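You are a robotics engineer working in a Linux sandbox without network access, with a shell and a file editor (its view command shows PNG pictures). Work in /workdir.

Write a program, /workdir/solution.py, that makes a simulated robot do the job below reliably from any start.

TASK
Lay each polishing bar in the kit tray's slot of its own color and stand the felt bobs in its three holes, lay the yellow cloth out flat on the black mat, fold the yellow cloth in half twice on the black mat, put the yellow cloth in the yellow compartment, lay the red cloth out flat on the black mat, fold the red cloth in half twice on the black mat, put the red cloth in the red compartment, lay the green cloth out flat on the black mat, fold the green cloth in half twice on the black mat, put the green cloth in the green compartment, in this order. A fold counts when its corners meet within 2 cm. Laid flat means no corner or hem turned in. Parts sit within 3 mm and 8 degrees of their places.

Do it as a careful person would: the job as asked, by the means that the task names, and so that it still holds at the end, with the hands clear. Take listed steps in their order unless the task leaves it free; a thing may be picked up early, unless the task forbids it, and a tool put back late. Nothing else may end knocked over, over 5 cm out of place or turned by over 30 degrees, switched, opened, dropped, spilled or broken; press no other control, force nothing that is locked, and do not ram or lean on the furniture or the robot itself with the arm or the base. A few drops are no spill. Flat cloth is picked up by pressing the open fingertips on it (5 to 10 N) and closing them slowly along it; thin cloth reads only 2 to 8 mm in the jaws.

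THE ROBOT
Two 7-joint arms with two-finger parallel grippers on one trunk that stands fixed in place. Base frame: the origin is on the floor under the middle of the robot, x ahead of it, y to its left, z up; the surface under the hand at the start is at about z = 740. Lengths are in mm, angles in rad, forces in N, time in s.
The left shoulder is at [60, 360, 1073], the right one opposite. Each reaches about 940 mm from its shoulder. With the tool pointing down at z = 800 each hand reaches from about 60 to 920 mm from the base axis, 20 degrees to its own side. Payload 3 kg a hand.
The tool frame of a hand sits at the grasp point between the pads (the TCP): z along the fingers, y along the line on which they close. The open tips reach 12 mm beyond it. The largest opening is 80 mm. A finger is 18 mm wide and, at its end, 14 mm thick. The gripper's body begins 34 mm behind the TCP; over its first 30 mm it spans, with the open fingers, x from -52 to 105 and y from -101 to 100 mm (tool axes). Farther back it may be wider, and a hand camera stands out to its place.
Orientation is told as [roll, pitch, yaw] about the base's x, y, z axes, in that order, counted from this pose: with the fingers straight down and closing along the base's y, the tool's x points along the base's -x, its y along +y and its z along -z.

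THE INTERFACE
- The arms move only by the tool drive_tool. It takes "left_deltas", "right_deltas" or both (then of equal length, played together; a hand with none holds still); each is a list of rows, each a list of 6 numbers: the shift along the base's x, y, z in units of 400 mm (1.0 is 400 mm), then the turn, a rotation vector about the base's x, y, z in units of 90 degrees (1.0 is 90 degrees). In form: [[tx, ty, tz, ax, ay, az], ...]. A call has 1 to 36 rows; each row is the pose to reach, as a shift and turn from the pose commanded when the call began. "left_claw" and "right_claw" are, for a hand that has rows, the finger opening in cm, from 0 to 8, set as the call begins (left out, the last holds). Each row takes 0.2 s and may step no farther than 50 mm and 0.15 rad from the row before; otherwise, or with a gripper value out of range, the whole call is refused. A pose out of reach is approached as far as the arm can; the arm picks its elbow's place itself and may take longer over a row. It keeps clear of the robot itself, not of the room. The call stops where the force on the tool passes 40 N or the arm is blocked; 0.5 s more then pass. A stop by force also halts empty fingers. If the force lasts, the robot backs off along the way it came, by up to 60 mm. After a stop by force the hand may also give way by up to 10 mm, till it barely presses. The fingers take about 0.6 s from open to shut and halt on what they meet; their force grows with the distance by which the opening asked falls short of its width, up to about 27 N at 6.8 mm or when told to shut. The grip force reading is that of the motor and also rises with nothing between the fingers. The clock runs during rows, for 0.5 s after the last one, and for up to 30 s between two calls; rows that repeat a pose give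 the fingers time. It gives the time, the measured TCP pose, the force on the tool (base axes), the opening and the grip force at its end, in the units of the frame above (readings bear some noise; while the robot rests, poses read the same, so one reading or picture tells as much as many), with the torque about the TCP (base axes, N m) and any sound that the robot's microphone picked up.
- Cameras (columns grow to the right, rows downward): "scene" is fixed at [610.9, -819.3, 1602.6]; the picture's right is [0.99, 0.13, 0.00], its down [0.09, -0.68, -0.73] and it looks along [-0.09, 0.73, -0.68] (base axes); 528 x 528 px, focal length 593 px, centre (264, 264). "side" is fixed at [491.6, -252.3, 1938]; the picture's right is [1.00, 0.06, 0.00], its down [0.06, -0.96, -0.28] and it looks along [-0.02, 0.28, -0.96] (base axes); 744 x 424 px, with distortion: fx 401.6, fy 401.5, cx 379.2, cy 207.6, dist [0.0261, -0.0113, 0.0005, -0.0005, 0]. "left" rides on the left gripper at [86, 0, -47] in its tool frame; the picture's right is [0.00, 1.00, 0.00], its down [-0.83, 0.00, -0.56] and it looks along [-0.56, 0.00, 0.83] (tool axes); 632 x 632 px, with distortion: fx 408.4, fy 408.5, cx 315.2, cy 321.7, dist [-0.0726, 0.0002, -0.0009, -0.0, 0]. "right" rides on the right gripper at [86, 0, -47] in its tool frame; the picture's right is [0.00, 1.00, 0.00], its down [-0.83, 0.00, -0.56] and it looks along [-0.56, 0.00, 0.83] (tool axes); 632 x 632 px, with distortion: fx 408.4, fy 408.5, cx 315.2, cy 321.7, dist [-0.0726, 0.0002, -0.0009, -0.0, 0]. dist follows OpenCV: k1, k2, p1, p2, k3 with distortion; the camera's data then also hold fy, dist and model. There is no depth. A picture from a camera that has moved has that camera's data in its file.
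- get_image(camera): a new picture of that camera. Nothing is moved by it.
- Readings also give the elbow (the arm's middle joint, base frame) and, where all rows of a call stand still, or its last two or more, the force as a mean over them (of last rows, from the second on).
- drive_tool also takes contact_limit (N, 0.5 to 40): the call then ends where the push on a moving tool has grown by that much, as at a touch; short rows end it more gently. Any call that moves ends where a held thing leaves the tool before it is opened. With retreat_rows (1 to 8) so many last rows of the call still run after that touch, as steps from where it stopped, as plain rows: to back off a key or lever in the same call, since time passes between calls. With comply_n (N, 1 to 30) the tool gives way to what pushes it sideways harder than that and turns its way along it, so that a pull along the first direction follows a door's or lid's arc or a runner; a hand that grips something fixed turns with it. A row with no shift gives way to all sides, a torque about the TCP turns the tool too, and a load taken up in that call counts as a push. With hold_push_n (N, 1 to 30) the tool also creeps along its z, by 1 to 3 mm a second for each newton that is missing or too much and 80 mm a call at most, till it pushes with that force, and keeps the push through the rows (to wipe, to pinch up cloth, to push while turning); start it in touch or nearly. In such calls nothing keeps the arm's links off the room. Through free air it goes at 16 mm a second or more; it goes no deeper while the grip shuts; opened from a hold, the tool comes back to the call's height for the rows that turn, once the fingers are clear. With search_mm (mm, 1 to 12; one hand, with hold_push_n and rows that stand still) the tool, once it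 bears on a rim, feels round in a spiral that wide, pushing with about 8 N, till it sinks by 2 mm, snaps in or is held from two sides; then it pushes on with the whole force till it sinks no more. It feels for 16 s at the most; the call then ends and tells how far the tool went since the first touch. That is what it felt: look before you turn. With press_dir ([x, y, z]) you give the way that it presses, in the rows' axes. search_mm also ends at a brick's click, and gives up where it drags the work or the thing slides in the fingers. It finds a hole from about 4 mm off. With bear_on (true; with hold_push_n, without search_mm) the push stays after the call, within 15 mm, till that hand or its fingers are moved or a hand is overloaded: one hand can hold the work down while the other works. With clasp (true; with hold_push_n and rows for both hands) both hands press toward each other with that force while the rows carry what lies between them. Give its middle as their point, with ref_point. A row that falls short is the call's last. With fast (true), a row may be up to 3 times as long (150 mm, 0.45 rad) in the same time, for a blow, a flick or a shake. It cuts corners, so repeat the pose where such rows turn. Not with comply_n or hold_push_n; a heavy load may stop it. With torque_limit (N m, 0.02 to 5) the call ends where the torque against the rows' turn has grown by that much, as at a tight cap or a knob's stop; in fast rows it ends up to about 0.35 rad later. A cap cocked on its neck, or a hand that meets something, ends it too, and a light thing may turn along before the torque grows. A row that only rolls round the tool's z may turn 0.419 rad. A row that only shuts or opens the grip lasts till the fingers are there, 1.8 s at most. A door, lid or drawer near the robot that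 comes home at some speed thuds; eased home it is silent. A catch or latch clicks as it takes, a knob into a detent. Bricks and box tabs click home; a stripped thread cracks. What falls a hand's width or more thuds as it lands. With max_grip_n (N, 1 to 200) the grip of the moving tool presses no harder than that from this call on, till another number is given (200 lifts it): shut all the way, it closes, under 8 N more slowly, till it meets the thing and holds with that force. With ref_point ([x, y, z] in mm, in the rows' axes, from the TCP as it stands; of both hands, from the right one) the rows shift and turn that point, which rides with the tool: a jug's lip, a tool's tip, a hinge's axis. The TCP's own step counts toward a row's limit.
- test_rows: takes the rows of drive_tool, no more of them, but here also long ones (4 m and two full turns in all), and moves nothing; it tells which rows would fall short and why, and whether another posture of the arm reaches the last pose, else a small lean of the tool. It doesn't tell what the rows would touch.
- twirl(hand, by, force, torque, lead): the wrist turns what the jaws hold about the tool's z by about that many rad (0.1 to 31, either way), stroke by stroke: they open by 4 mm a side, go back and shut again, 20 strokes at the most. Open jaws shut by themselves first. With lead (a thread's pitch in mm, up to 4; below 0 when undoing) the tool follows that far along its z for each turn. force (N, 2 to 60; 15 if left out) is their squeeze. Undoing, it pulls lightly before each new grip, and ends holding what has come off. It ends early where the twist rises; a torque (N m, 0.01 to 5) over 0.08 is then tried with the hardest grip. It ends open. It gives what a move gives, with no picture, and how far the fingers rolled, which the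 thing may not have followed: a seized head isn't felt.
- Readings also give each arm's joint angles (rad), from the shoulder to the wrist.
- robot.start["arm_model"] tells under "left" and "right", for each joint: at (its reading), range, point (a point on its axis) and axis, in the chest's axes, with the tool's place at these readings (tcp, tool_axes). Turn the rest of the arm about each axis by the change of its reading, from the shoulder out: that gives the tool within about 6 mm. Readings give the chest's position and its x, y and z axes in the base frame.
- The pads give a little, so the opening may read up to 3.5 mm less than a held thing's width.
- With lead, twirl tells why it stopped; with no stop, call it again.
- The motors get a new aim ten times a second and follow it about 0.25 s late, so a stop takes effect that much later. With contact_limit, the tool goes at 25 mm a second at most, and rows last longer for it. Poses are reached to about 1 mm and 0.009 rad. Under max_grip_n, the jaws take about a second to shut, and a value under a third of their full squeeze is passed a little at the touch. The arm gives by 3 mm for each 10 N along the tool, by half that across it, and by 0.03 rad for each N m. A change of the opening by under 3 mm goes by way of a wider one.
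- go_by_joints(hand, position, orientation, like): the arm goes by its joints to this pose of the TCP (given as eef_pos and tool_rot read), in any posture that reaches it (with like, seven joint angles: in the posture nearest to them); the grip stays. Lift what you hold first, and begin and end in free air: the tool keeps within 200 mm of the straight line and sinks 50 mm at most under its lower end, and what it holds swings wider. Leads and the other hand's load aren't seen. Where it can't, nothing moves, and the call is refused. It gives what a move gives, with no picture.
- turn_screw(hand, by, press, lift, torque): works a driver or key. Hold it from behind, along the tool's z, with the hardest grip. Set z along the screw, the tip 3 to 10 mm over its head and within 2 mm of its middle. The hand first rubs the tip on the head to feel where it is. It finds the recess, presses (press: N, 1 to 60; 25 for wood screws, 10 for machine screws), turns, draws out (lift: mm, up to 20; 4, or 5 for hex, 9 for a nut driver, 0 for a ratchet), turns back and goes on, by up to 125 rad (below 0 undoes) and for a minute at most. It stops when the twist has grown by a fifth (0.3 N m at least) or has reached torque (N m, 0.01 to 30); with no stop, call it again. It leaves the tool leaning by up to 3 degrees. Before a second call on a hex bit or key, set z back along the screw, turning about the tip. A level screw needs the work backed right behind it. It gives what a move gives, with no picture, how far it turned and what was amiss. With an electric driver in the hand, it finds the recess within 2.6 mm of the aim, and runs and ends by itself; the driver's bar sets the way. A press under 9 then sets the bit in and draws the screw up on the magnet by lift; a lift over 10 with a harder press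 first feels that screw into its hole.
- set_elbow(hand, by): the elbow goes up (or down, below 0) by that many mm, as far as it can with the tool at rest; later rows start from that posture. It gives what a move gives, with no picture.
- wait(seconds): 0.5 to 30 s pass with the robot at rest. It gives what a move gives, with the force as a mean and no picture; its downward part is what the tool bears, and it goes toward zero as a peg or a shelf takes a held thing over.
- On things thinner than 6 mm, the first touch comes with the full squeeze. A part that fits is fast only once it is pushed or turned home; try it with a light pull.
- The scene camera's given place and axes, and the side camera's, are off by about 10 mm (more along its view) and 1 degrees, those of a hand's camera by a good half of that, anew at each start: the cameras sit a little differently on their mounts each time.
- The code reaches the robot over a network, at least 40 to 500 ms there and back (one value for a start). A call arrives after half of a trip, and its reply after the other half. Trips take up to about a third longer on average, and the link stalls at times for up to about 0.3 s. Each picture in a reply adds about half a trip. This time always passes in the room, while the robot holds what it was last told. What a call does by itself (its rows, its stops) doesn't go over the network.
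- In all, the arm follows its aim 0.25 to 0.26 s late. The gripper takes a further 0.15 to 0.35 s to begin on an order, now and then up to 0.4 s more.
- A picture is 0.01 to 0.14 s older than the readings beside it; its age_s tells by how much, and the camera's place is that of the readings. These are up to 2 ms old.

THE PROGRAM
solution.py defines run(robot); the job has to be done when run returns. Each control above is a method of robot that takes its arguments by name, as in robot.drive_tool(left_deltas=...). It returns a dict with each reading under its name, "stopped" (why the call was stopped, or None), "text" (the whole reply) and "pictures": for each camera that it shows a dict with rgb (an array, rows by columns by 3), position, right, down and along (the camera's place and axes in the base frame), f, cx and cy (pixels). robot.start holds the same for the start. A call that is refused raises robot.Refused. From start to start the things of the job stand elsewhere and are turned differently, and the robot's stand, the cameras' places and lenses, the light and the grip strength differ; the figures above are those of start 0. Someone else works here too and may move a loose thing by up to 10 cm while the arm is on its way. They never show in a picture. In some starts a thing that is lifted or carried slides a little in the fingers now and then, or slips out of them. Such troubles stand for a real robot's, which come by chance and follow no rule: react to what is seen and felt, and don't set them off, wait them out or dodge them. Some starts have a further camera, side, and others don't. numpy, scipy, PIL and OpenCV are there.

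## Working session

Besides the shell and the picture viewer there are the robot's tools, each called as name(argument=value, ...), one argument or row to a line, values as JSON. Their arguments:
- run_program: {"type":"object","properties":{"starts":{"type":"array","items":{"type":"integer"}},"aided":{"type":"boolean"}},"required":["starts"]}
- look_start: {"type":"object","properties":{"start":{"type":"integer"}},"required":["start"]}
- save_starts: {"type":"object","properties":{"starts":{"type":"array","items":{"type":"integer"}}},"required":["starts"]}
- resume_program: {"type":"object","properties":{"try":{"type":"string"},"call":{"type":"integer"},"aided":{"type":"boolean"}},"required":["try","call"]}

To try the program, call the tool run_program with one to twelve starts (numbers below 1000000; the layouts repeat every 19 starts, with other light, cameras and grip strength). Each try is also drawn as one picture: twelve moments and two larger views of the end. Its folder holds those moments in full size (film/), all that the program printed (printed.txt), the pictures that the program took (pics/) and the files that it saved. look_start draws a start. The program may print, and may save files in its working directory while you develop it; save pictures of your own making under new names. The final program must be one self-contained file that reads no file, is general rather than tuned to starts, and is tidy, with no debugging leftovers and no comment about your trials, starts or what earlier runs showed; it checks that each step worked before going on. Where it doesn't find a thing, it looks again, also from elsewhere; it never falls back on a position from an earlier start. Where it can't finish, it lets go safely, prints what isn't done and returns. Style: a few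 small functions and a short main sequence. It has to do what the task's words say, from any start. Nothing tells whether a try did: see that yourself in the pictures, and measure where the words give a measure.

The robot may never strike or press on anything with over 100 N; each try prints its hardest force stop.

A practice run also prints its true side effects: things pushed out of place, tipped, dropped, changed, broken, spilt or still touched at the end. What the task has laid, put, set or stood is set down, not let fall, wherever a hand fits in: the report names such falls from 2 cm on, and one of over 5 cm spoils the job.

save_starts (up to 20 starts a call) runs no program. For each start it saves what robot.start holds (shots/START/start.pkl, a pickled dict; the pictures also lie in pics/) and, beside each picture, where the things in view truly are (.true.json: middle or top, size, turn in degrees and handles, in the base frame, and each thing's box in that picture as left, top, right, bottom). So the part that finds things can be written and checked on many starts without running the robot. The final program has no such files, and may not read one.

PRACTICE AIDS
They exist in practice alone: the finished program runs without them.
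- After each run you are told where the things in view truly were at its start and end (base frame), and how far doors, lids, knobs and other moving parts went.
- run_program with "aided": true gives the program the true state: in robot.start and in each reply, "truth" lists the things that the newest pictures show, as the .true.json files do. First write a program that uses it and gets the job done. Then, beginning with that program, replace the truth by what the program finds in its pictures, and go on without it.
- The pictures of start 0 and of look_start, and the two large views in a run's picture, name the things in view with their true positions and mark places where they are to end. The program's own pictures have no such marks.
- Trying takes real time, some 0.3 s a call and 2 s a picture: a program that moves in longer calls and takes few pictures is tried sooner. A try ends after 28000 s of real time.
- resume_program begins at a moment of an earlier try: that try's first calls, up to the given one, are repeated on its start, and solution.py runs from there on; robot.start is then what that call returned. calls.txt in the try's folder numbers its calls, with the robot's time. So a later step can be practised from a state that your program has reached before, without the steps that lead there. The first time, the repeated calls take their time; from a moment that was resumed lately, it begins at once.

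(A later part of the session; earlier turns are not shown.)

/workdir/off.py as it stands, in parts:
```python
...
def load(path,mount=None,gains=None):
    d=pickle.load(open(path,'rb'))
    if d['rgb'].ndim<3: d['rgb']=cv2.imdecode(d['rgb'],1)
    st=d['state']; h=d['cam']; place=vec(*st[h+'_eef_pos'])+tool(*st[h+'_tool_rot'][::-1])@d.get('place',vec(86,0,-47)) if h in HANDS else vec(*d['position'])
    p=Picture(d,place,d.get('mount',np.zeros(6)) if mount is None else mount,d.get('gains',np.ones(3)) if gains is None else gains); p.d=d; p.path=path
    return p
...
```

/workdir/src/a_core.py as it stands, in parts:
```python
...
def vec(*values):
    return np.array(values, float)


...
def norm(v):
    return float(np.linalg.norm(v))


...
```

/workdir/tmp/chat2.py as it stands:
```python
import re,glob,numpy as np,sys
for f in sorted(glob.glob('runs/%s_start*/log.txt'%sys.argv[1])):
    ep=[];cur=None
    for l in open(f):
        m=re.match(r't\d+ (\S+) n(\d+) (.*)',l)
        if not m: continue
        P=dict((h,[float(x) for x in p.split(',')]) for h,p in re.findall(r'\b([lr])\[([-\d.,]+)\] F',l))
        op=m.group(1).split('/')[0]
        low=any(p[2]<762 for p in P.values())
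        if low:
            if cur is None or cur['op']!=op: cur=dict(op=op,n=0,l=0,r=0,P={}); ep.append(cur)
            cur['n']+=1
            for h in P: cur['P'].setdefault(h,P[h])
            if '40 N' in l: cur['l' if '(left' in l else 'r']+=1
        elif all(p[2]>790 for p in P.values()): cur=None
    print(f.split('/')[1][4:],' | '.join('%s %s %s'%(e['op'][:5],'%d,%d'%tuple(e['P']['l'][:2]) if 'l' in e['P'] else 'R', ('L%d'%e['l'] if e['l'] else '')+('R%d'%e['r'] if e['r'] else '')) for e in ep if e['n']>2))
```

```bash
cd /workdir; cat tmp/mock.py; cat tmp/mock_shapes.py; cat tmp/v19.py; cat tmp/r1.py; cat tmp/q2.py; cat off.py; ls runs/019* | head -80
```

```text
import pickle,sys,os
src=open('/workdir/solution.py').read(); os.makedirs('/tmp/mock',exist_ok=True); os.chdir('/tmp/mock'); open('log.txt','w')
exec(compile(src,'solution.py','exec'))
import glob
class Mock:
    class Refused(Exception): pass
    def __init__(s):
        s.start=pickle.load(open(sorted(glob.glob('/workdir/shots/0/start.pkl'))[0],'rb')); s.st={k:v for k,v in s.start.items() if k!='pictures'}; s.st['text']=''; s.st['stopped']=None; s.w=2.0
    def drive_tool(s,**kw):
        st=dict(s.st)
        for h in HANDS:
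            if h+'_deltas' in kw:
                R=np.array(kw[h+'_deltas'])*np.repeat([400,PI/2],3); assert 1<=len(R)<=36; P=np.vstack([np.zeros(6),R])
                assert np.linalg.norm(np.diff(P[:,:3],axis=0),axis=1).max()<=50, 'long'
                r=Rotation.from_rotvec(P[:,3:]); assert (r[1:]*r[:-1].inv()).magnitude().max()<=.15,'turn'
                st[h+'_eef_pos']=(vec(*st[h+'_eef_pos'])+R[-1,:3]).tolist()
                ax=spin(R[-1,3:])@tool(*st[h+'_tool_rot'][::-1]); st[h+'_tool_rot']=Rotation.from_matrix(ax@np.diag([-1.,1,-1])).as_euler('xyz').tolist()
                if h+'_claw' in kw: assert 0<=kw[h+'_claw']<=8; st[h+'_width']=max(round(kw[h+'_claw']*10,1),s.w); n=len(R)
                n=len(R)
        st['t']+=n*.2+.8; st['text']=' '.join('%s%s'%(h[0],np.round(st[h+'_tool_rot'],2).tolist()) for h in HANDS if h+'_deltas' in kw).replace(', ',','); s.st=st; return st
    def go_by_joints(s,hand,position,orientation,like): s.st=dict(s.st); s.st[hand+'_joint angles']=like; return s.st
    def test_rows(s,**k): return {'text':'fine'}
    def __getattr__(s,k): return lambda **kw:1/0
    def wait(s,seconds): return s.st
    def get_image(s,camera): return {'pictures':s.start['pictures']}
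def rect(mid,yaw,L,W,near,reach,cell):
    class P: pass
    pl=Plan.__new__(Plan); pl.corner=near-vec(reach,reach,0); pl.cell=cell; st=np.arange(0,2*reach,cell)
    pl.points=pl.corner+np.stack(np.meshgrid(st,st,[0.],indexing='ij'),-1)[:,:,0]; q=(pl.points-mid)@spin(UP*yaw)
    pl.rgb=np.zeros(pl.points.shape,np.float32)+100; pl.seen=np.ones(q.shape[:2],bool)
    return Cloth(pl,(np.abs(q[...,0])<L/2)&(np.abs(q[...,1])<W/2))
MAT0=vec(480,130,742.4); SH=[(0.,243,243)]
calibrate=lambda rig:(MAT0.copy(),0.)
def find_cloth(p,c,near,reach=300,cell=1.): return rect(MAT0,*SH[0],near,reach,cell)
def find_insert(p,near): return Insert({c:vec(530,-122+52*i,771) for c,i in zip(BAR_COLOURS,(1,0,-1))})
def lowest_tip(rig,h,c): return rig.tcp(h)-vec(0,0,310)
def wrapf(name,shape):
    f=globals()[name]
    def g(*a,**k):
        r=f(*a,**k); SH[0]=shape; return r
    globals()[name]=g
exec(open('/workdir/tmp/mock_shapes.py').read())
run(Mock())
wrapf('fold1',(-PI/4,243,126)); wrapf('fold2',(0,123,126))
which=lambda r:3
from off import *
import sys
run=sys.argv[1]; ims=[];lab=[]; N=int(sys.argv[2])
for s in sys.argv[3:]:
    P=[p for p in pics('%s_start%s'%(run,s)) if p.d['who'].endswith('view_mat')][:N]
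    for p in P:
        pl=Plan(p,(vec(430,180,745) if s=="15" else vec(480,130,745)),190,1.7); ims.append(bgr(pl.rgb*1.4)[::-1,::-1].copy()); lab.append(s+p.path[-8:-4]+p.d['who'][-4:])
    for k in range(N-len(P)): ims.append(ims[-1]*0); lab.append('')
sheet(ims,N,min(200,1950//N),labels=lab)
from off import *
import sys
# RUN cols size start:pic,...   top plans with contrast
run=sys.argv[1]; ims=[];lab=[]
for a in sys.argv[4:]:
    s,ks=a.split(':')
    for k in ks.split(','):
        p=load('runs/%s_start%s/s%03d.pkl'%(run,s,int(k))); c=None
        for col in('yellow','red','green'):
            d=find_cloth(p,col,vec(480,130,744.4),200)
            if d and (c is None or d.area>c.area): c=d
        R=np.abs(c.edge-c.middle).max()+12
        pl=Plan(p,c.middle,R,2*R/640); m=np.median(c.plan.rgb[c.mask].max(axis=1))
        im=np.clip((pl.rgb/m)**1.8*200,0,255); ims.append(bgr(im)[::-1,::-1].copy()); lab.append('%s:%s %.3f'%(s,k,c.area/CLOTH**2))
sheet(ims,int(sys.argv[2]),int(sys.argv[3]),labels=lab)
from off import *
import sys
# RUN cols size  start:pic,pic ...
run=sys.argv[1]; ims=[];lab=[]
for a in sys.argv[4:]:
    s,ks=a.split(':')
    for k in ks.split(','):
        p=load('runs/%s_start%s/s%03d.pkl'%(run,s,int(k))); im=bgr(p.rgb*1.3)
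        if p.d['cam']=='scene': im=cv2.resize(im[130:330,130:330],(600,600))
        ims.append(im); lab.append('%s:%s %s %s'%(s,k,p.d['cam'][0],p.d['who'][-12:]))
sheet(ims,int(sys.argv[2]),int(sys.argv[3]),labels=lab)
"""offline helpers"""
import glob, pickle, os
exec(''.join(open(f).read() for f in sorted(glob.glob('/workdir/src/[a-y]_*.py'))),globals())
def log(*a): print(*[np.round(x,1) if isinstance(x,np.ndarray) else x for x in a])
def load(path,mount=None,gains=None):
    d=pickle.load(open(path,'rb'))
    if d['rgb'].ndim<3: d['rgb']=cv2.imdecode(d['rgb'],1)
    st=d['state']; h=d['cam']; place=vec(*st[h+'_eef_pos'])+tool(*st[h+'_tool_rot'][::-1])@d.get('place',vec(86,0,-47)) if h in HANDS else vec(*d['position'])
    p=Picture(d,place,d.get('mount',np.zeros(6)) if mount is None else mount,d.get('gains',np.ones(3)) if gains is None else gains); p.d=d; p.path=path
    return p
def pics(run,who=None):
    out=[]
    for f in sorted(glob.glob(f'/workdir/runs/{run}/s[0-9]*.pkl')):
        d=pickle.load(open(f,'rb'))
        if who is None or who in d.get('who',''): out.append(load(f))
    return out
def bgr(rgb): return np.clip(rgb,0,255).astype(np.uint8)[:,:,::-1].copy()
def sheet(ims,cols=4,size=400,out='/workdir/tmp/m.png',labels=None):
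    o=[]
    for i,im in enumerate(ims):
        h,w=im.shape[:2]; s=size/max(h,w); im=cv2.resize(im,(int(w*s),int(h*s)),interpolation=cv2.INTER_AREA if s<1 else cv2.INTER_CUBIC)
        c=np.zeros((size,size,3),np.uint8); c[:im.shape[0],:im.shape[1]]=im
        if labels: cv2.putText(c,str(labels[i]),(3,14),0,.5,(255,0,255),1)
        o.append(c)
    while len(o)%cols: o.append(o[0]*0)
    cv2.imwrite(out,np.vstack([np.hstack(o[i:i+cols]) for i in range(0,len(o),cols)]))

def hsv(rgb):
    hue, saturation, value = cv2.split(cv2.cvtColor(cv2.GaussianBlur(rgb, (0, 0), 0.8), cv2.COLOR_RGB2HSV))
    return np.where(hue > 240, hue - 360, hue), saturation, value
runs/019_start0:
calls.txt
film
film.png
log.txt
pics
printed.txt
s001.pkl
s002.pkl
s003.pkl
s004.pkl
s005.pkl
s006.pkl
s007.pkl
s008.pkl
s009.pkl
s010.pkl
s011.pkl
s012.pkl
s013.pkl
s014.pkl
s015.pkl
s016.pkl
s017.pkl
s018.pkl
s019.pkl
s020.pkl
s021.pkl
s022.pkl
s023.pkl
s024.pkl
s025.pkl
s026.pkl
s027.pkl
s028.pkl
s029.pkl
s030.pkl
s031.pkl
solution.py

runs/019_start1:
calls.txt
film
film.png
log.txt
pics
printed.txt
s001.pkl
s002.pkl
s003.pkl
s004.pkl
s005.pkl
s006.pkl
s007.pkl
s008.pkl
s009.pkl
s010.pkl
s011.pkl
s012.pkl
s013.pkl
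s014.pkl
s015.pkl
s016.pkl
s017.pkl
s018.pkl
s019.pkl
s020.pkl
s021.pkl
solution.py

runs/019_start10:
calls.txt
film
film.png
log.txt
pics
printed.txt
s001.pkl
s002.pkl
s003.pkl
```

View /workdir/start0/pics/000_scene.png

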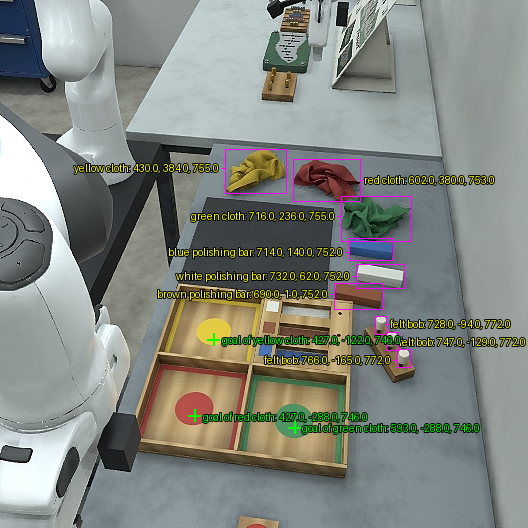

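```bash
cd /workdir; ls runs; ./py tmp/v19.py 019 7 0 1 3 4 5 6 8; grep -h -E "SIDE|WIDTH|UNDER|REFINE|PINCH|CLOTH|QUAD|DELTA" runs/019_start8/log.txt
```

```text
002_start1
003_start0
004_start0
005_start0
005_start1
005_start2
005_start3
006_start0
006_start1
006_start2
006_start3
006_start4
006_start5
006_start6
006_start7
006_start8
007_start0
007_start1
007_start2
007_start3
007_start4
007_start5
008_start1
009_start0
009_start1
009_start10
009_start11
009_start13
009_start14
009_start15
009_start16
009_start17
009_start18
009_start2
009_start9
010_start19
010_start20
010_start21
010_start22
010_start23
010_start24
010_start30
010_start33
010_start34
010_start35
010_start36
010_start37
011_start0
011_start1
011_start10
011_start11
011_start2
011_start3
011_start4
011_start5
011_start6
011_start7
011_start8
011_start9
012_start0
012_start1
012_start2
012_start3
013_start38
013_start39
013_start40
013_start41
013_start42
013_start43
013_start44
013_start45
013_start46
013_start47
013_start48
013_start49
014_start0
014_start1
014_start10
014_start11
014_start2
014_start3
014_start4
014_start5
014_start6
014_start7
014_start8
014_start9
015_start0
015_start1
016_start0
016_start1
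016_start10
016_start15
016_start2
016_start3
016_start4
016_start5
016_start6
016_start7
016_start8
016_start9
017_start0
017_start10
017_start11
017_start15
017_start17
017_start2
017_start3
017_start4
017_start5
017_start6
017_start8
017_start9
018_start0
018_start10
018_start11
018_start15
018_start17
018_start2
018_start3
018_start4
018_start5
018_start6
018_start8
018_start9
019_start0
019_start1
019_start10
019_start15
019_start17
019_start2
019_start3
019_start4
019_start5
019_start6
019_start8
019_start9
PINCH 48.00 [('l', 10.1)]
CLOTH area 0.467 [437.8,157.2,745.1] 294.19 162.00 1.56
PINCH 48.00 [('l', 2.6)]
CLOTH area 0.798 [471.4,128.5,745.1] 251.62 198.58 1.49
QUAD 244.64 193.84 231.76 194.68 diag 311.08 303.48 stray 7.76
PINCH 48.00 [('l', 1.9), ('r', 2.2)]
CLOTH area 0.898 [517.9,125.0,745.1] 254.69 222.93 -1.56
QUAD 244.99 216.35 240.95 213.17 diag 329.03 319.43 stray 9.19
CLOTH area 1.005 [461.0,124.7,745.1] 247.45 246.91 1.57
QUAD 246.63 240.91 238.33 245.34 diag 345.24 341.44 stray 5.45
DELTA 4
SIDE left 236.00
SIDE right 239.58
PINCH 48.00 [('l', 0.0), ('r', 0.2)]
PINCH 54.00 [('l', 2.4), ('r', 2.1)]
CLOTH area 0.515 [471.7,123.2,745.1] 251.34 124.52 -0.78
QUAD 122.33 248.60 122.37 245.62 diag 274.40 277.07 stray 5.33
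SIDE 240.87
WIDTH 121.83
REFINE 0.70
REFINE 0.00
PINCH 48.00 [('r', 3.1), ('l', 2.1)]
UNDER 0.00
CLOTH area 0.270 [506.1,153.5,745.1] 136.66 125.60 -1.54
QUAD 120.30 125.41 142.74 124.84 diag 173.11 188.90 stray 16.33
```

View /workdir/tmp/m.png

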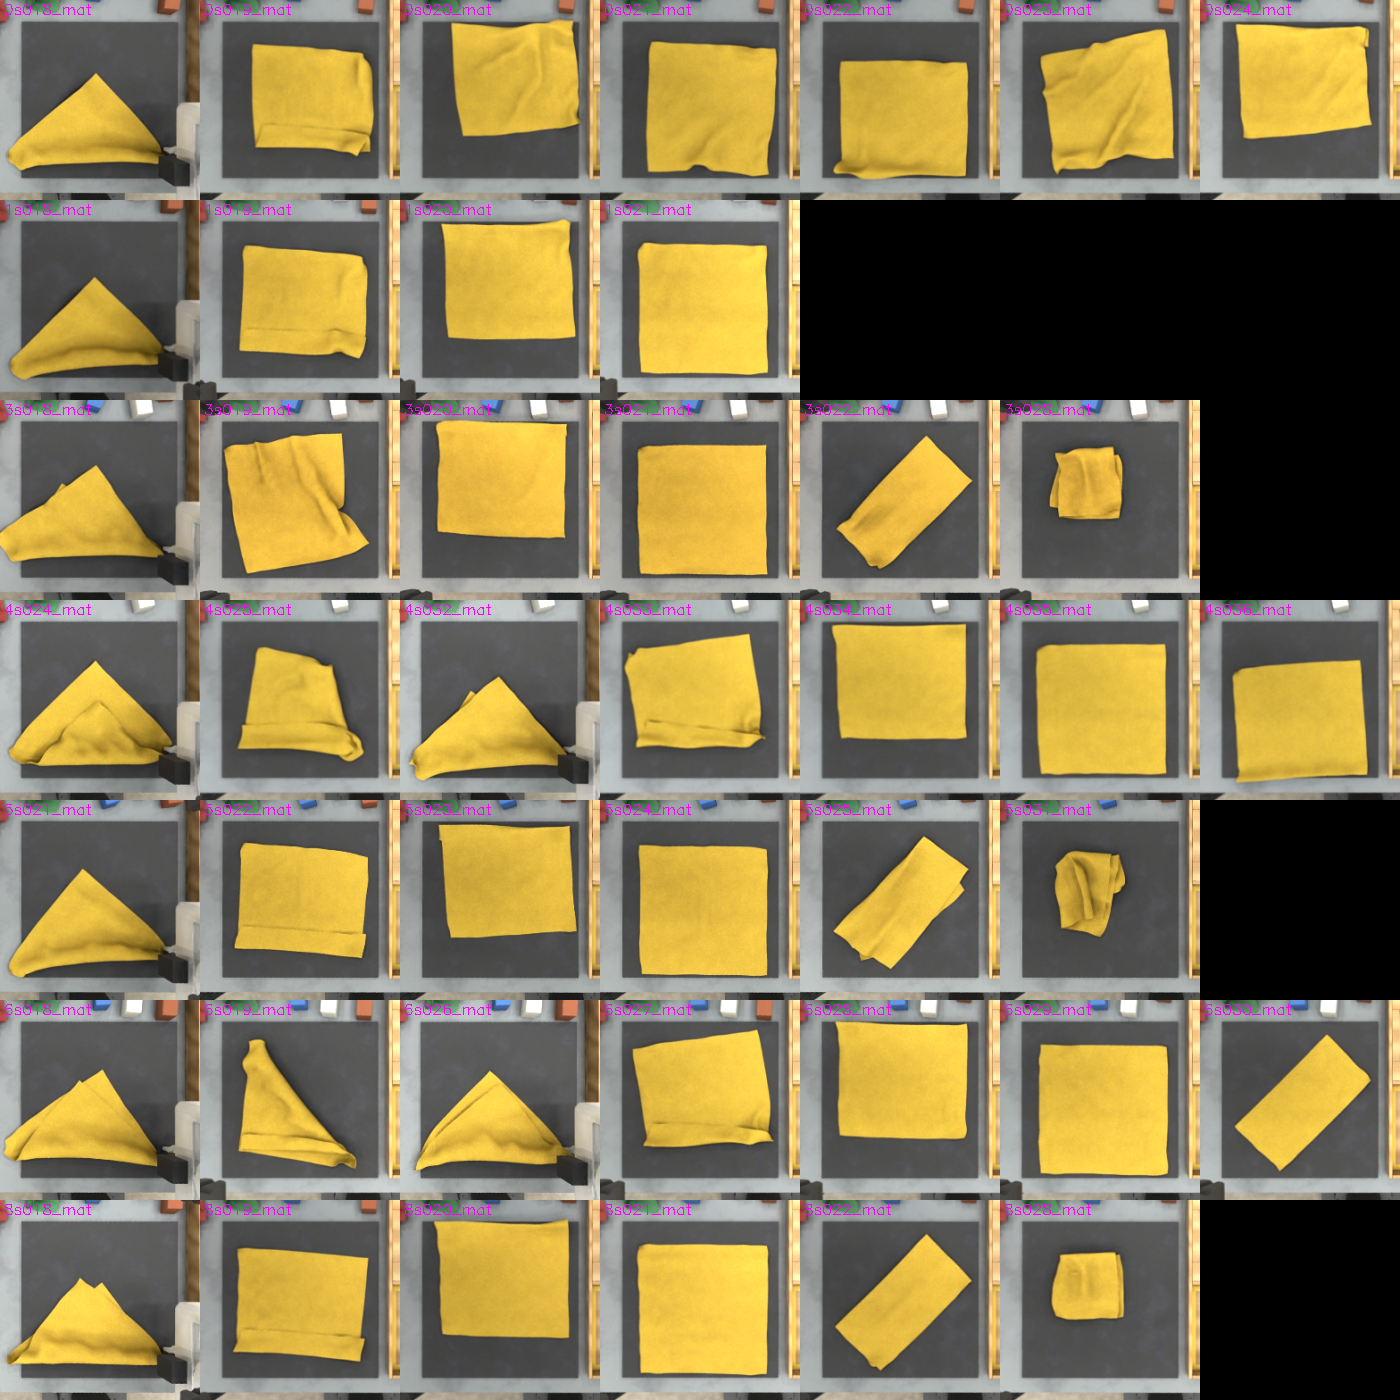

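```bash
cd /workdir; ./py tmp/chat2.py 019 | head -40; cat > tmp/t1.py <<'E'
from off import *
d=pickle.load(open('runs/019_start8/s028.pkl','rb'))
for t in d['truth'] or []:
    if 'yellow' in t['name']: print(t)
E
./py tmp/t1.py; for r in 012_start0 011_start0 015_start0 019_start8; do ls -l --time-style=full-iso runs/$r/s001.pkl runs/$r/log.txt runs/$r/solution.py | awk '{print $7,$9}'; tail -1 runs/$r/calls.txt; done; tail -5 runs/019_start8/printed.txt
```

```text
start0 take_ 388,337  | open_ 489,152  | lay_a 549,205  | draw 433,186  | lay_a 379,212 L5 | draw 530,226 L1 | lay_a 531,219  | draw 430,224  | fold1 463,230 L7 | fold2 R  | fold2 515,147 
start1 take_ 383,339  | open_ 480,154  | lay_a 552,222  | draw 430,212  | fold1 461,230 L6
start10 take_ 390,333  | open_ 500,136  | lay_a 585,194  | draw 436,229  | fold1 457,227 L9
start15 take_ 340,384  | open_ 516,191 L2 | take_ 484,118  | take_ 382,152  | open_ 519,217 
start17 take_ 433,387  | open_ 566,225  | lay_a 596,282  | draw 494,290  | lay_a 425,277 L14
start2 take_ 413,322  | open_ 499,172  | lay_a 544,214  | draw 445,236  | fold1 455,231 L18 | fold2 R  | fold2 503,159  | stow R 
start3 take_ 385,339  | open_ 506,154  | lay_a 543,253  | draw 440,231  | fold1 453,234 L6 | fold2 R  | fold2 510,156  | stow R 
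start4 take_ 387,337  | open_ 514,156  | take_ 405,36  | open_ 482,147  | lay_a 540,245  | draw 429,226 L1 | lay_a 370,223 L10 | draw 510,238 L2 | lay_a 540,228  | draw 426,232  | fold1 461,228 L11 | fold2 R  | fold2 507,154 R1 | stow R 
start5 take_ 391,334  | open_ 497,174 L1 | lay_a 550,225  | draw 429,208 L1 | fold1 459,228 L16 | fold2 R  | fold2 517,148  | stow R 
start6 take_ 411,322  | open_ 497,142  | take_ 368,64 L1 | open_ 494,164  | lay_a 543,235  | draw 435,226  | fold1 458,230 L2 | fold2 R  | fold2 509,160  | stow R  | stow R 
start8 take_ 387,336  | open_ 479,176  | lay_a 541,233  | draw 435,222  | fold1 460,230 L3 | fold2 R  | fold2 509,158  | stow R 
start9 take_ 387,336  | open_ 503,164  | lay_a 561,218  | draw 430,227  | lay_a 375,226 L16
{'name': 'yellow cloth', 'centre': [504.0, 147.0, 751.0], 'corners': [[450.0, 213.0, 745.0], [448.0, 86.0, 744.0], [563.0, 90.0, 757.0], [561.0, 199.0, 757.0]], 'top_z': 766.0}
{'name': 'yellow compartment', 'top': [427.0, -122.0, 746.0], 'size': [160.0, 160.0], 'yaw': -90.0}
21:33:03.305286945 runs/012_start0/log.txt
21:32:40.599103192 runs/012_start0/s001.pkl
21:32:18.038790638 runs/012_start0/solution.py
23 28.2 s get_image
21:05:31.763190542 runs/011_start0/log.txt
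20:51:57.945716940 runs/011_start0/s001.pkl
20:51:45.357233583 runs/011_start0/solution.py
199 334.2 s get_image
23:13:00.443051740 runs/015_start0/log.txt
23:10:41.991053085 runs/015_start0/solution.py
68 103.0 s drive_tool
01:23:08.442089436 runs/019_start8/log.txt
01:04:04.272906489 runs/019_start8/s001.pkl
01:03:50.182838522 runs/019_start8/solution.py
205 379.4 s get_imagels: cannot access 'runs/015_start0/s001.pkl': No such file or directory
```

```bash
cd /workdir; sed -n '/SIDE left/,$p' runs/019_start8/log.txt | cut -c1-210
```

```text
SIDE left 236.00
SIDE right 239.58
t228 fold1/pinch/touch/travel n6 r[457.6,11.7,826.1] F[-1,-1,0] w48.1 g0 
t230 fold1/pinch/touch/travel n7 l[457.5,234.6,823.7] F[0,0,1] w48.5 g0 
t231 fold1/pinch/touch n3 l[460.4,228.4,766.7] F[0,0,-1] w48.5 g0 r[460.0,15.2,765.7] F[0,1,0] w48.1 g0 
t233 fold1/pinch/touch n3 l[460.9,230.5,760.3] F[-1,0,0] w48.5 g0 r[458.2,15.0,759.9] F[0,0,0] w48.1 g0 
t234 fold1/pinch/touch n3 l[460.1,230.3,757.1] F[3,0,3] w48.5 g0 r[458.4,16.4,757.1] F[0,-1,4] w48.1 g0 
t236 fold1/pinch/touch/press n3 l[460.2,230.2,756.9] F[-8,3,24] w48.2 g0 T[20,-32] r[458.4,16.3,757.0] F[-1,-2,6] w48.1 g0 T[0,-3] 
t237 fold1/pinch n1 l[459.4,229.8,757.3] F[-1,0,1] w28.2 g0 T[-4,-7] r[458.3,16.1,757.1] F[-1,2,3] w38.0 g0 T[-4,-2] stopped in row 1 (left hand): the force on the tool passed its limit at 40 N (the readings ar
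t238 fold1/pinch/press n3 l[459.4,229.9,757.1] F[1,0,5] w0.0 g0 T[0,1] r[458.8,16.6,757.0] F[0,1,6] w0.2 g18 T[3,-7] 
t240 fold1/pinch n1 l[459.5,230.3,757.2] F[0,-1,1] w0.0 g0 T[0,-1] r[458.8,16.6,757.0] F[-1,-2,5] w0.2 g18 T[1,-5] 
PINCH 48.00 [('l', 0.0), ('r', 0.2)]
t240 fold1/pinch/lift n1 l[459.3,230.6,766.5] F[0,1,-1] w0.0 g0 r[458.5,16.1,765.3] F[0,0,1] w0.2 g19 
t242 fold1/pinch/touch n1 r[458.5,16.2,765.4] F[0,0,-1] w53.8 g0 
t244 fold1/pinch/touch n1 l[459.2,230.4,766.7] F[0,2,0] w53.8 g0 
t245 fold1/pinch/touch n2 l[460.7,232.1,766.7] F[0,0,1] w53.8 g0 r[458.6,14.6,766.9] F[0,0,0] w53.8 g0 
t246 fold1/pinch/touch n3 l[459.6,230.2,759.5] F[0,0,0] w53.8 g0 r[458.5,15.3,760.2] F[0,0,0] w53.8 g0 
t248 fold1/pinch/touch n3 l[459.7,230.1,757.0] F[-6,2,21] w53.8 g0 r[458.0,15.3,757.1] F[0,0,2] w53.8 g0 
t250 fold1/pinch/touch/press n3 l[459.5,230.1,757.3] F[0,0,1] w53.8 g0 T[-1,-2] r[458.0,15.2,757.1] F[0,0,0] w53.8 g0 T[0,-2] stopped in row 3 (left hand): the force on the tool passed its limit at 40 N (the re
t251 fold1/pinch/touch/press n3 l[459.2,229.9,757.4] F[1,-1,1] w53.8 g0 T[2,3] r[458.1,15.3,756.9] F[-2,-3,8] w53.8 g0 T[-9,-1] 
t254 fold1/pinch n1 l[459.6,229.3,758.1] F[2,1,1] w2.4 g4 T[4,-2] r[458.8,16.0,757.0] F[0,-1,0] w2.1 g6 T[-2,2] stopped in row 1 (left hand): the force on the tool passed its limit at 40 N (the readings are fro
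t256 fold1/pinch/press n3 l[459.0,229.4,757.4] F[1,0,0] w2.4 g4 T[1,4] r[458.9,16.2,756.8] F[-2,-1,7] w2.1 g6 T[-5,2] 
t257 fold1/pinch n1 l[459.7,229.1,757.0] F[0,1,3] w2.4 g4 T[-3,-4] r[458.8,16.2,756.8] F[-2,-2,8] w2.1 g6 T[-5,0] 
PINCH 54.00 [('l', 2.4), ('r', 2.1)]
t261 fold1/lay/hang n15 l[341.1,140.5,915.2] F[0,0,0] w2.4 g3 r[490.7,-9.6,912.8] F[1,0,0] w2.1 g6 
t263 fold1/lay/pull_taut n6 l[332.5,148.7,914.1] F[0,-1,0] w2.4 g4 
TAUT 211.92 223.38 False
t267 fold1/lay n15 l[426.4,232.9,761.8] F[-1,-1,0] w2.4 g3 r[584.0,77.4,761.3] F[-1,-1,1] w2.1 g6 
t269 fold1/let_go n1 l[426.4,232.9,761.9] F[0,0,-1] w40.3 g0 r[584.0,77.2,761.4] F[0,0,-1] w40.5 g0 
t271 fold1/let_go n6 l[446.4,253.9,851.0] F[1,0,0] w40.3 g0 r[603.4,97.8,850.4] F[-1,0,0] w40.5 g0 
t274 view_mat/take_over/park n7 l[430.8,430.7,1058.7] F[0,-1,0] w40.3 g0 
t276 view_mat/travel n9 r[481.0,81.1,1055.2] F[-1,0,0] w80.1 g0 
  pic 22 right view_mat
CLOTH area 0.515 [471.7,123.2,745.1] 251.34 124.52 -0.78
QUAD 122.33 248.60 122.37 245.62 diag 274.40 277.07 stray 5.33
SIDE 240.87
WIDTH 121.83
t280 fold2/hover n9 r[428.3,76.0,845.8] F[0,0,0] w47.9 g0 
  pic 23 right fold2/hover
REFINE 0.70
t282 fold2/touch n3 r[444.4,94.9,765.8] F[0,-1,0] w60.1 g0 
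t283 fold2/touch n3 r[445.2,92.1,760.8] F[1,0,0] w60.1 g0 
t284 fold2/touch n3 r[444.4,93.2,757.8] F[0,0,2] w60.1 g0 
t286 fold2/touch/press n3 r[444.5,93.3,757.5] F[-1,0,5] w60.1 g0 T[-1,6] 
t287 fold2/slide n4 r[452.6,102.1,757.2] F[0,-1,4] w60.1 g0 T[-8,4] 
t288 fold2/lift n1 r[453.2,101.2,776.6] F[0,0,-1] w60.1 g0 
t290 fold2/hover n4 r[428.2,77.1,844.1] F[0,0,0] w48.2 g0 
  pic 24 right fold2/hover
REFINE 0.00
t294 fold2/pinch/touch/travel n9 l[509.5,157.2,828.4] F[-1,-1,1] w48.6 g0 
t296 fold2/pinch/touch n3 l[508.7,156.5,765.9] F[-1,0,0] w48.6 g0 r[432.3,80.1,768.4] F[0,0,0] w48.2 g0 
t297 fold2/pinch/touch n3 l[509.3,158.0,762.5] F[0,1,0] w48.6 g0 r[430.5,78.9,759.5] F[0,0,-1] w48.2 g0 
t299 fold2/pinch/touch n4 l[509.6,158.1,758.2] F[1,0,0] w48.6 g0 r[430.4,78.6,757.1] F[1,0,2] w48.2 g0 
t301 fold2/pinch/touch/press n3 l[510.4,157.1,757.6] F[0,-1,6] w46.9 g0 T[9,8] r[430.2,78.4,757.0] F[-1,0,1] w48.2 g0 T[-2,-2] 
t307 fold2/pinch n1 l[509.7,156.5,757.6] F[-1,-2,8] w2.1 g8 T[1,1] r[430.7,79.4,756.5] F[0,-2,7] w3.1 g4 T[4,5] 
PINCH 48.00 [('r', 3.1), ('l', 2.1)]
  pic 25 right fold2
t309 fold2/lift n3 l[509.5,158.2,805.5] F[0,0,0] w2.1 g8 r[430.0,79.9,803.7] F[1,0,-1] w1.7 g23 
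  pic 26 right fold2
  pic 27 left fold2
UNDER 0.00
t315 fold2/lay/hang n14 l[425.3,200.5,914.8] F[-1,0,0] w2.1 g8 r[425.8,89.0,916.6] F[-1,1,0] w1.6 g23 
t319 fold2/lay n15 l[549.7,200.0,763.4] F[-3,-1,5] w2.4 g8 r[551.1,89.8,765.5] F[-3,-1,9] w2.6 g23 
t322 fold2/let_go n1 l[549.5,199.7,764.0] F[0,1,0] w40.1 g0 r[551.2,89.9,766.8] F[0,-1,-1] w40.0 g0 
t324 fold2/let_go n6 l[579.9,199.4,850.7] F[0,0,-1] w40.2 g0 r[579.9,88.7,851.4] F[0,0,0] w40.0 g0 
t326 view_mat/take_over/park n9 l[429.3,431.3,1059.5] F[0,-1,0] w40.2 g0 
UNTWIST left [-0.9,-0.7,0.7,2.6,0.4,1.1,-2.1]
UNTWISTED [-0.1,-0.5,-0.1,2.6,-0.0,1.0,-1.7] 328.80
t331 view_mat/travel n7 r[480.2,80.3,1053.9] F[0,0,0] w80.0 g0 
  pic 28 right view_mat
CLOTH area 0.270 [506.1,153.5,745.1] 136.66 125.60 -1.54
QUAD 120.30 125.41 142.74 124.84 diag 173.11 188.90 stray 16.33
t334 inspect n8 r[437.6,75.6,835.6] F[1,0,-1] w80.0 g0 
  pic 29 right inspect
t337 stow/touch/travel n6 r[546.0,148.0,828.2] F[-1,1,0] w54.0 g0 
t338 stow/touch n3 r[545.1,145.9,771.5] F[0,0,0] w54.0 g0 
t340 stow/touch n3 r[545.5,149.0,763.2] F[0,0,1] w54.0 g0 
t341 stow/touch n3 r[545.9,148.3,759.5] F[0,0,0] w54.0 g0 
t343 stow/touch/press n3 r[546.5,148.5,758.1] F[-3,-5,11] w52.8 g0 T[34,7] 
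  pic 30 right stow
t344 stow n2 r[546.2,148.3,758.5] F[6,0,9] w48.0 g3 T[39,6] 
t346 stow n3 r[539.5,148.0,758.6] F[7,-2,7] w38.9 g4 T[37,1] 
  pic 31 right stow
t348 stow n2 r[536.5,147.7,758.7] F[0,0,1] w29.0 g0 T[-1,2] stopped in row 2 (right hand): the held thing left the tool; the commanded pose is now the measured 
t349 stow n3 r[534.8,147.6,758.7] F[6,-1,8] w24.0 g3 T[32,4] 
  pic 32 right stow
t351 stow n4 r[531.2,147.6,758.7] F[0,0,0] w14.6 g0 T[-4,-4] stopped in row 4 (right hand): the held thing left the tool; the commanded pose is now the measured 
t353 stow n4 r[525.1,147.4,758.7] F[1,-4,12] w7.1 g2 T[14,11] 
t354 stow n1 r[525.1,147.5,759.0] F[3,-4,10] w7.5 g4 T[22,4] 
t355 stow n1 r[525.1,147.5,759.0] F[3,-4,10] w7.3 g3 
CLAMP 54 10 5.60 7.30
  pic 33 right stow
t359 stow n13 r[480.9,145.8,887.4] F[-1,-1,0] w7.2 g3 
t362 stow n9 l[613.9,250.1,974.9] F[0,0,0] w40.2 g0 
  pic 34 left stow
t369 stow n25 l[430.7,429.7,1058.2] F[1,0,-1] w40.2 g0 r[358.1,-121.5,904.5] F[1,0,0] w7.2 g3 
t373 stow n16 r[442.4,-121.7,770.2] F[0,0,1] w7.2 g2 
  pic 35 right stow
t375 stow n1 r[442.3,-121.7,770.3] F[0,0,0] w50.1 g0 
  pic 36 right stow
t378 stow/lift n5 r[442.0,-123.6,861.2] F[-1,-1,0] w50.1 g0 
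t379 stow n4 r[428.6,-111.4,924.7] F[0,0,0] w80.0 g0 
  pic 37 right stow
```

```bash
cd /workdir; for s in 19 21 22 23 24 33 34 35 36 37 20 30; do echo "== $s"; grep -E "^(RESULT|TROUBLE|   sunk|held)" runs/010_start$s/log.txt | sed -e 's/   sunk//' | awk '/^held/{h=$0;next} /^RESULT/{print h" |"s" | "$0; s="";h="";next} /^TROUBLE/{print;next} {s=s" "$1}' | sed -e 's/, /,/g' -e 's/RESULT//' -e 's/held //' | cut -c1-190; done
```

```text
== 19
([597.0,-68.0,807.0],-90.0,1) [595.4,-67.9,819.6] | 1.00 0.10 1.10 0.10 0.90 0.10 10.60 |  white True ([593.0,-70.0,775.0],-90.0,0)
([593.0,-122.0,807.0],-89.0,0) [592.2,-122.3,819.8] | 0.70 0.50 11.10 |  brown True ([594.0,-122.0,775.0],-89.0,0)
([599.0,-176.0,806.0],-90.0,0) [595.7,-175.0,818.0] | 0.20 0.10 1.20 0.40 0.90 0.60 10.50 |  blue True ([594.0,-174.0,775.0],-90.0,0)
([660.0,-175.0,814.0],-61.0,0) [658.9,-175.1,831.5] | 0.30 -0.20 0.00 -0.10 -0.10 -0.20 0.40 -0.10 0.80 |  bob 0 False ([658.0,-174.0,780.0],-62.0,0)
TROUBLE the part is no longer there
TROUBLE the part is no longer there
== 21
TROUBLE the part is no longer there
([598.0,-122.0,807.0],-90.0,0) [594.6,-121.8,820.3] | 0.20 0.40 0.30 0.40 0.00 0.90 1.70 |  brown False ([593.0,-122.0,775.0],-90.0,0)
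TROUBLE the part is no longer there
TROUBLE the fingers missed the part
([657.0,-125.0,813.0],-66.0,0) [657.0,-125.6,830.0] | 0.00 -0.10 0.00 0.00 0.40 0.10 1.70 0.00 0.90 |  bob 1 False ([656.0,-122.0,780.0],-67.0,0)
TROUBLE the part is no longer there
== 22
TROUBLE the part is no longer there
TROUBLE the part is no longer there
([595.0,-175.0,805.0],-90.0,0) [594.2,-174.1,817.4] | 0.70 0.00 10.80 |  blue True ([594.0,-174.0,775.0],-90.0,0)
([659.0,-173.0,817.0],-58.0,1) [655.7,-173.9,830.8] | 1.30 0.30 1.70 1.10 0.30 0.30 10.40 |  bob 0 True ([656.0,-173.0,780.0],-59.0,0)
TROUBLE the part is no longer there
TROUBLE the part is no longer there
== 23
([596.0,-68.0,806.0],-91.0,0) [593.4,-68.1,819.3] | 0.40 0.30 1.10 0.40 0.60 0.70 11.00 |  white True ([594.0,-69.0,775.0],-90.0,0)
([596.0,-121.0,805.0],-90.0,0) [593.8,-120.9,818.4] | 1.40 0.10 11.00 |  brown True ([594.0,-121.0,775.0],-90.0,0)
([595.0,-171.0,804.0],-90.0,1) [591.5,-171.3,817.8] | -2.00 -1.60 -1.70 -1.70 -0.90 -1.00 0.20 |  blue False ([594.0,-173.0,775.0],-90.0,0)
TROUBLE the part is no longer there
TROUBLE the part is no longer there
TROUBLE the part is no longer there
== 24
TROUBLE the part is no longer there
([598.0,-119.0,806.0],-90.0,0) [593.5,-118.4,818.7] | 1.00 1.20 1.20 2.60 -0.10 2.20 3.00 |  brown False ([595.0,-121.0,780.0],-90.0,7)
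TROUBLE the part is no longer there
([659.0,-171.0,816.0],-62.0,1) [657.2,-170.6,831.6] | 1.40 0.00 1.30 1.20 1.40 0.00 1.80 -0.10 1.90 |  bob 0 False ([657.0,-173.0,780.0],-62.0,0)
([658.0,-122.0,818.0],-61.0,0) [656.1,-122.4,834.5] | 0.90 -0.10 0.10 0.20 0.00 0.00 0.80 -0.20 1.20 |  bob 1 False ([657.0,-121.0,780.0],-62.0,0)
([661.0,-70.0,815.0],-61.0,1) [659.6,-70.0,831.2] | 0.30 0.20 0.20 -0.10 0.00 0.00 9.30 0.00 0.90 |  bob 2 False ([656.0,-70.0,780.0],-57.0,0)
== 33
([594.0,-67.0,806.0],-90.0,1) [590.2,-67.5,818.8] | 0.00 0.80 2.10 -0.70 2.50 2.00 4.20 |  white False ([593.0,-69.0,775.0],-90.0,0)
([592.0,-122.0,804.0],-90.0,0) [590.4,-121.9,815.7] | 2.20 0.60 11.20 |  brown True ([594.0,-122.0,775.0],-90.0,0)
TROUBLE the part is no longer there
([659.0,-173.0,816.0],-89.0,0) [658.7,-173.5,831.8] | -0.10 0.50 19.90 |  bob 0 True ([657.0,-174.0,780.0],-89.0,0)
([660.0,-120.0,815.0],-89.0,1) [659.2,-119.8,833.6] | 0.20 0.10 1.00 0.20 0.10 0.10 20.10 |  bob 1 True ([656.0,-121.0,780.0],-88.0,0)
([656.0,-69.0,815.0],-89.0,0) [654.3,-68.0,830.4] | 0.20 0.50 1.50 0.80 0.40 0.00 20.10 |  bob 2 True ([656.0,-70.0,780.0],-89.0,0)
== 34
TROUBLE the part is no longer there
([543.0,-70.0,808.0],-90.0,0) [541.7,-70.1,820.9] | 10.90 |  brown True ([544.0,-73.0,775.0],-90.0,0)
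TROUBLE the part is no longer there
TROUBLE the part is no longer there
TROUBLE the part is no longer there
TROUBLE the part is no longer there
== 35
TROUBLE the part is no longer there
TROUBLE the fingers missed the part
TROUBLE the part is no longer there
([659.0,-174.0,813.0],-86.0,0) [659.0,-174.9,830.0] | -0.10 -0.10 -0.10 -0.10 -0.10 -0.10 14.70 |  bob 0 True ([657.0,-174.0,780.0],-86.0,0)
([659.0,-121.0,816.0],-86.0,1) [657.8,-121.7,834.2] | 0.20 0.00 0.70 0.20 0.40 0.10 20.20 |  bob 1 True ([656.0,-121.0,780.0],-86.0,0)
TROUBLE the part is no longer there
== 36
TROUBLE the part is no longer there
TROUBLE the part is no longer there
([639.0,-123.0,806.0],-91.0,0) [639.0,-122.7,818.8] | 1.10 0.60 10.80 |  blue True ([642.0,-124.0,775.0],-90.0,0)
TROUBLE the fingers missed the part
TROUBLE the part is no longer there
TROUBLE the part is no longer there
== 37
TROUBLE the part is no longer there
([595.0,-121.0,807.0],-89.0,0) [592.5,-121.3,821.2] | 0.40 0.60 1.60 1.70 0.80 0.40 10.70 |  brown True ([593.0,-121.0,775.0],-90.0,0)
([594.0,-172.0,806.0],-90.0,0) [592.5,-172.7,818.8] | -0.10 0.30 0.80 0.40 -0.30 0.50 0.80 |  blue False ([593.0,-174.0,775.0],-90.0,0)
([658.0,-172.0,816.0],-76.0,0) [657.0,-172.0,833.1] | -0.10 1.20 19.90 |  bob 0 True ([657.0,-173.0,780.0],-76.0,0)
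([658.0,-122.0,814.0],-75.0,1) [656.4,-122.8,832.6] | 14.30 |  bob 1 True ([657.0,-122.0,780.0],-76.0,0)
([658.0,-70.0,815.0],-76.0,0) [656.5,-70.1,832.3] | 0.20 -0.10 1.80 1.40 1.00 0.20 19.90 |  bob 2 True ([656.0,-70.0,780.0],-75.0,0)
== 20
TROUBLE stopped in row 1 (left hand): the thing left the tool; the commanded pose is now the measured one
([595.0,-123.0,807.0],-89.0,0) [594.9,-122.9,822.5] | -8.50 -8.60 -8.70 -8.50 -8.60 -8.70 -8.40 |  brown False ([593.0,-121.0,779.0],-90.0,27)
([598.0,-174.0,804.0],-90.0,0) [594.4,-174.2,817.1] | 1.20 -0.10 1.80 0.40 0.30 0.30 4.60 |  blue False ([594.0,-174.0,775.0],-90.0,0)
([658.0,-178.0,814.0],-120.0,1) [657.9,-178.2,831.3] | 1.30 0.00 1.40 0.80 0.00 0.00 19.90 |  bob 0 True ([656.0,-174.0,780.0],-120.0,0)
TROUBLE the part is no longer there
TROUBLE the part is no longer there
== 30
TROUBLE stopped in row 1 (left hand): the thing left the tool; the commanded pose is now the measured one
([596.0,-122.0,804.0],-90.0,0) [593.0,-122.4,818.6] | -14.50 -13.80 -14.00 -14.00 -13.60 -12.70 -12.50 |  brown False ([600.0,-127.0,799.0],-90.0,0)
TROUBLE the part is no longer there
([656.0,-175.0,815.0],-95.0,1) [656.0,-175.6,833.1] | 8.10 0.10 0.20 0.10 0.10 0.00 -0.10 -0.10 0.00 |  bob 0 False ([655.0,-174.0,780.0],-100.0,0)
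([660.0,-120.0,816.0],-94.0,1) [658.2,-120.2,834.8] | -4.60 0.10 -1.20 -0.20 0.20 0.40 0.40 0.50 -2.10 |  bob 1 False ([653.0,-122.0,800.0],-95.0,0)
([648.0,-68.0,813.0],-95.0,1) [648.4,-67.8,829.7] | 0.10 0.20 0.30 0.20 0.90 0.40 0.30 0.30 0.10 |  bob 2 False ([642.0,-69.0,780.0],-96.0,0)
```

```bash
cd /workdir; cat > tmp/t2.py <<'E'
from off import *
import json
for s in range(19):
    f=sorted(glob.glob(f'shots/{s}/pics/*scene*.true.json')+glob.glob(f'shots/{s}/*scene*.true.json'))
    if not f: print(s,'none'); continue
    T=json.load(open(f[0])); T=T if isinstance(T,list) else T.get('things',T)
    o=[]
    for t in T:
        if 'bob' in t['name'] and 'centre' in t: c=vec(*t['centre']); o.append('b%d,%d(R%d L%d)'%(c[0],c[1],norm(c[:2]-[60,-360]),norm(c[:2]-[60,360])))
        if 'bar' in t['name'] and 'centre' in t: c=vec(*t['centre']); o.append('%s%d,%d/%d(L%d)'%(t['name'][:2],c[0],c[1],t['yaw'],norm(c[:2]-[60,360])))
    print(s,*o)
print([ (t['name'],{k:v for k,v in t.items() if k not in('name','box')}) for t in T if 'cloth' not in t['name']])
E
./py tmp/t2.py; grep -B3 -A3 "missed the part" runs/010_start21/log.txt runs/010_start35/log.txt | cut -c1-250
```

```text
0 b728,-94(R719 L807) b747,-129(R724 L843) b766,-165(R732 L879) wh732,62/-96(L735) br690,1/-97(L725) bl714,140/-94(L690)
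1 b761,-102(R746 L839) b741,-137(R716 L843) b721,-172(R687 L848) wh714,56/-87(L721) br690,-2/-92(L726) bl722,137/-81(L698)
2 b797,0(R820 L820) b813,-37(R819 L851) b830,-73(R821 L883) wh690,58/-87(L698) br701,0/-83(L735) bl736,131/-77(L713)
3 b727,-130(R705 L827) b748,-164(R715 L864) b768,-198(R726 L901) wh680,59/-82(L689) br712,5/-87(L742) bl692,132/-108(L671)
4 b762,-127(R739 L854) b755,-167(R721 L872) b748,-206(R705 L890) wh693,59/-78(L700) br731,-1/-95(L761) bl741,123/-82(L721)
5 b762,-82(R755 L829) b781,-117(R760 L864) b800,-152(R768 L899) wh717,60/-82(L722) br701,3/-83(L733) bl699,124/-73(L681)
6 b798,-35(R806 L837) b790,-74(R784 L849) b782,-113(R763 L863) wh684,70/-95(L688) br678,6/-93(L712) bl697,130/-88(L677)
7 b746,-133(R722 L844) b749,-173(R713 L871) b753,-212(R708 L898) wh707,57/-77(L714) br690,-2/-92(L726) bl738,131/-76(L715)
8 b761,-61(R762 L817) b757,-101(R743 L835) b753,-141(R726 L855) wh721,51/-81(L729) br690,-2/-92(L726) bl709,144/-91(L684)
9 b776,-63(R775 L831) b756,-98(R743 L833) b736,-133(R713 L836) wh691,50/-83(L703) br690,-2/-92(L726) bl738,111/-79(L722)
10 b737,-75(R734 L804) b729,-114(R712 L819) b720,-153(R691 L835) wh720,54/-89(L727) br700,5/-93(L731) bl698,123/-72(L680)
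11 b727,-145(R700 L836) b724,-184(R686 L858) b721,-224(R674 L882) wh723,64/-84(L726) br712,13/-88(L738) bl713,138/-93(L689)
12 b799,-73(R792 L856) b790,-112(R770 L869) b782,-151(R751 L884) wh727,52/-78(L734) br706,-3/-92(L741) bl695,126/-87(L676)
13 b749,-66(R749 L810) b747,-106(R732 L830) b745,-146(R717 L851) wh729,57/-81(L734) br690,-2/-92(L726) bl732,120/-99(L713)
14 b775,-22(R790 L810) b776,-62(R775 L831) b777,-102(R762 L852) wh723,61/-80(L727) br677,1/-95(L713) bl728,134/-92(L705)
15 b712,-91(R705 L792) b700,-129(R680 L805) b688,-167(R656 L819) wh676,103/-84(L667) br640,48/-92(L658) bl694,154/-88(L666)
16 b784,-5(R806 L810) b786,-45(R791 L831) b789,-85(R779 L854) wh729,58/-76(L734) br686,1/-91(L721) bl695,145/-90(L670)
17 b811,-42(R815 L851) b800,-81(R790 L861) b789,-119(R767 L872) wh784,114/-91(L764) br789,52/-88(L791) bl764,173/-109(L728)
18 b761,-108(R744 L842) b772,-146(R743 L873) b783,-185(R743 L905) wh728,70/-93(L728) br706,8/-95(L735) bl696,130/-95(L676)
[('felt bob', {'centre': [761.0, -108.0, 772.0], 'size': [18.0, 18.0, 52.0], 'yaw': -74.0, 'tilt': 0, 'foot_top_z': [746.0, 798.0]}), ('felt bob', {'centre': [772.0, -146.0, 772.0], 'size': [18.0, 18.0, 52.0], 'yaw': -74.0, 'tilt': 0, 'foot_top_z': [746.0, 798.0]}), ('felt bob', {'centre': [783.0, -185.0, 772.0], 'size': [18.0, 18.0, 52.0], 'yaw': -74.0, 'tilt': 0, 'foot_top_z': [746.0, 798.0]}), ('white polishing bar', {'centre': [728.0, 70.0, 752.0], 'size': [28.0, 90.0, 24.0], 'yaw': -93.0, 'tilt': 0, 'foot_top_z': [740.0, 764.0]}), ('brown polishing bar', {'centre': [706.0, 8.0, 752.0], 'size': [28.0, 90.0, 24.0], 'yaw': -95.0, 'tilt': 0, 'foot_top_z': [740.0, 764.0]}), ('blue polishing bar', {'centre': [696.0, 130.0, 752.0], 'size': [28.0, 90.0, 24.0], 'yaw': -95.0, 'tilt': 0, 'foot_top_z': [740.0, 764.0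]}), ('black mat', {'top': [480.0, 130.0, 743.0], 'size': [300.0, 300.0], 'yaw': -90.0}), ('yellow compartment', {'top': [427.0, -122.0, 746.0], 'size': [160.0, 160.0], 'yaw': -90.0}), ('red compartment', {'top': [427.0, -288.0, 746.0], 'size': [160.0, 160.0], 'yaw': -90.0}), ('green compartment', {'top': [593.0, -288.0, 746.0], 'size': [160.0, 160.0], 'yaw': -90.0}), ('polishing kit tray', {'centre': [510.0, -205.0, 757.0], 'size': [338.0, 338.0, 34.0], 'yaw': -90.0, 'tilt': 0, 'foot_top_z': [740.0, 774.0]}), ('narrow drilled block', {'centre': [772.0, -146.0, 751.0], 'size': [112.0, 40.0, 22.0], 'yaw': -74.0, 'tilt': 0, 'foot_top_z': [740.0, 762.0]}), ('red poppet', {'centre': [560.0, -489.0, 765.0], 'size': [40.0, 39.0, 30.0], 'yaw': -90.0, 'tilt': 0, 'foot_top_z': [750.0, 780.0]})]
runs/010_start21/log.txt-t122 parts/pick_up n1 r[811.7,-35.6,794.1] F[0,-1,0] w26.3 g0 stopped in row 1 (right hand): the force on the tool changed by as much as was asked; the commanded 
runs/010_start21/log.txt-t123 parts/pick_up n1 r[810.7,-35.8,794.5] F[0,0,2] w26.3 g0 
runs/010_start21/log.txt-t124 parts/pick_up n2 r[811.4,-36.0,827.7] F[0,1,0] w26.4 g0 
runs/010_start21/log.txt:TROUBLE the fingers missed the part
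runs/010_start21/log.txt-t126 parts/survey/travel n8 r[659.3,-110.5,1078.4] F[0,-1,0] w79.9 g0 
runs/010_start21/log.txt-  pic 25 right parts/survey
runs/010_start21/log.txt-t129 parts/pick_up/travel n8 r[795.0,0.5,855.9] F[0,0,0] w26.0 g0 
--
runs/010_start35/log.txt-t64 parts/pick_up n1 l[687.7,1.7,775.3] F[0,0,0] w36.4 g0 stopped in row 1 (left hand): the force on the tool changed by as much as was asked; the commanded p
runs/010_start35/log.txt-t65 parts/pick_up n1 l[687.6,1.7,776.2] F[-1,-1,0] w36.4 g0 
runs/010_start35/log.txt-t66 parts/pick_up n2 l[686.3,2.3,810.0] F[0,-1,0] w36.4 g0 
runs/010_start35/log.txt:TROUBLE the fingers missed the part
runs/010_start35/log.txt-t68 parts/survey/travel n7 l[613.1,61.6,1042.6] F[0,0,-1] w80.0 g0 
runs/010_start35/log.txt-  pic 15 left parts/survey
runs/010_start35/log.txt-t71 parts/pick_up/travel n7 l[694.8,143.1,822.7] F[1,0,0] w35.4 g0 
```

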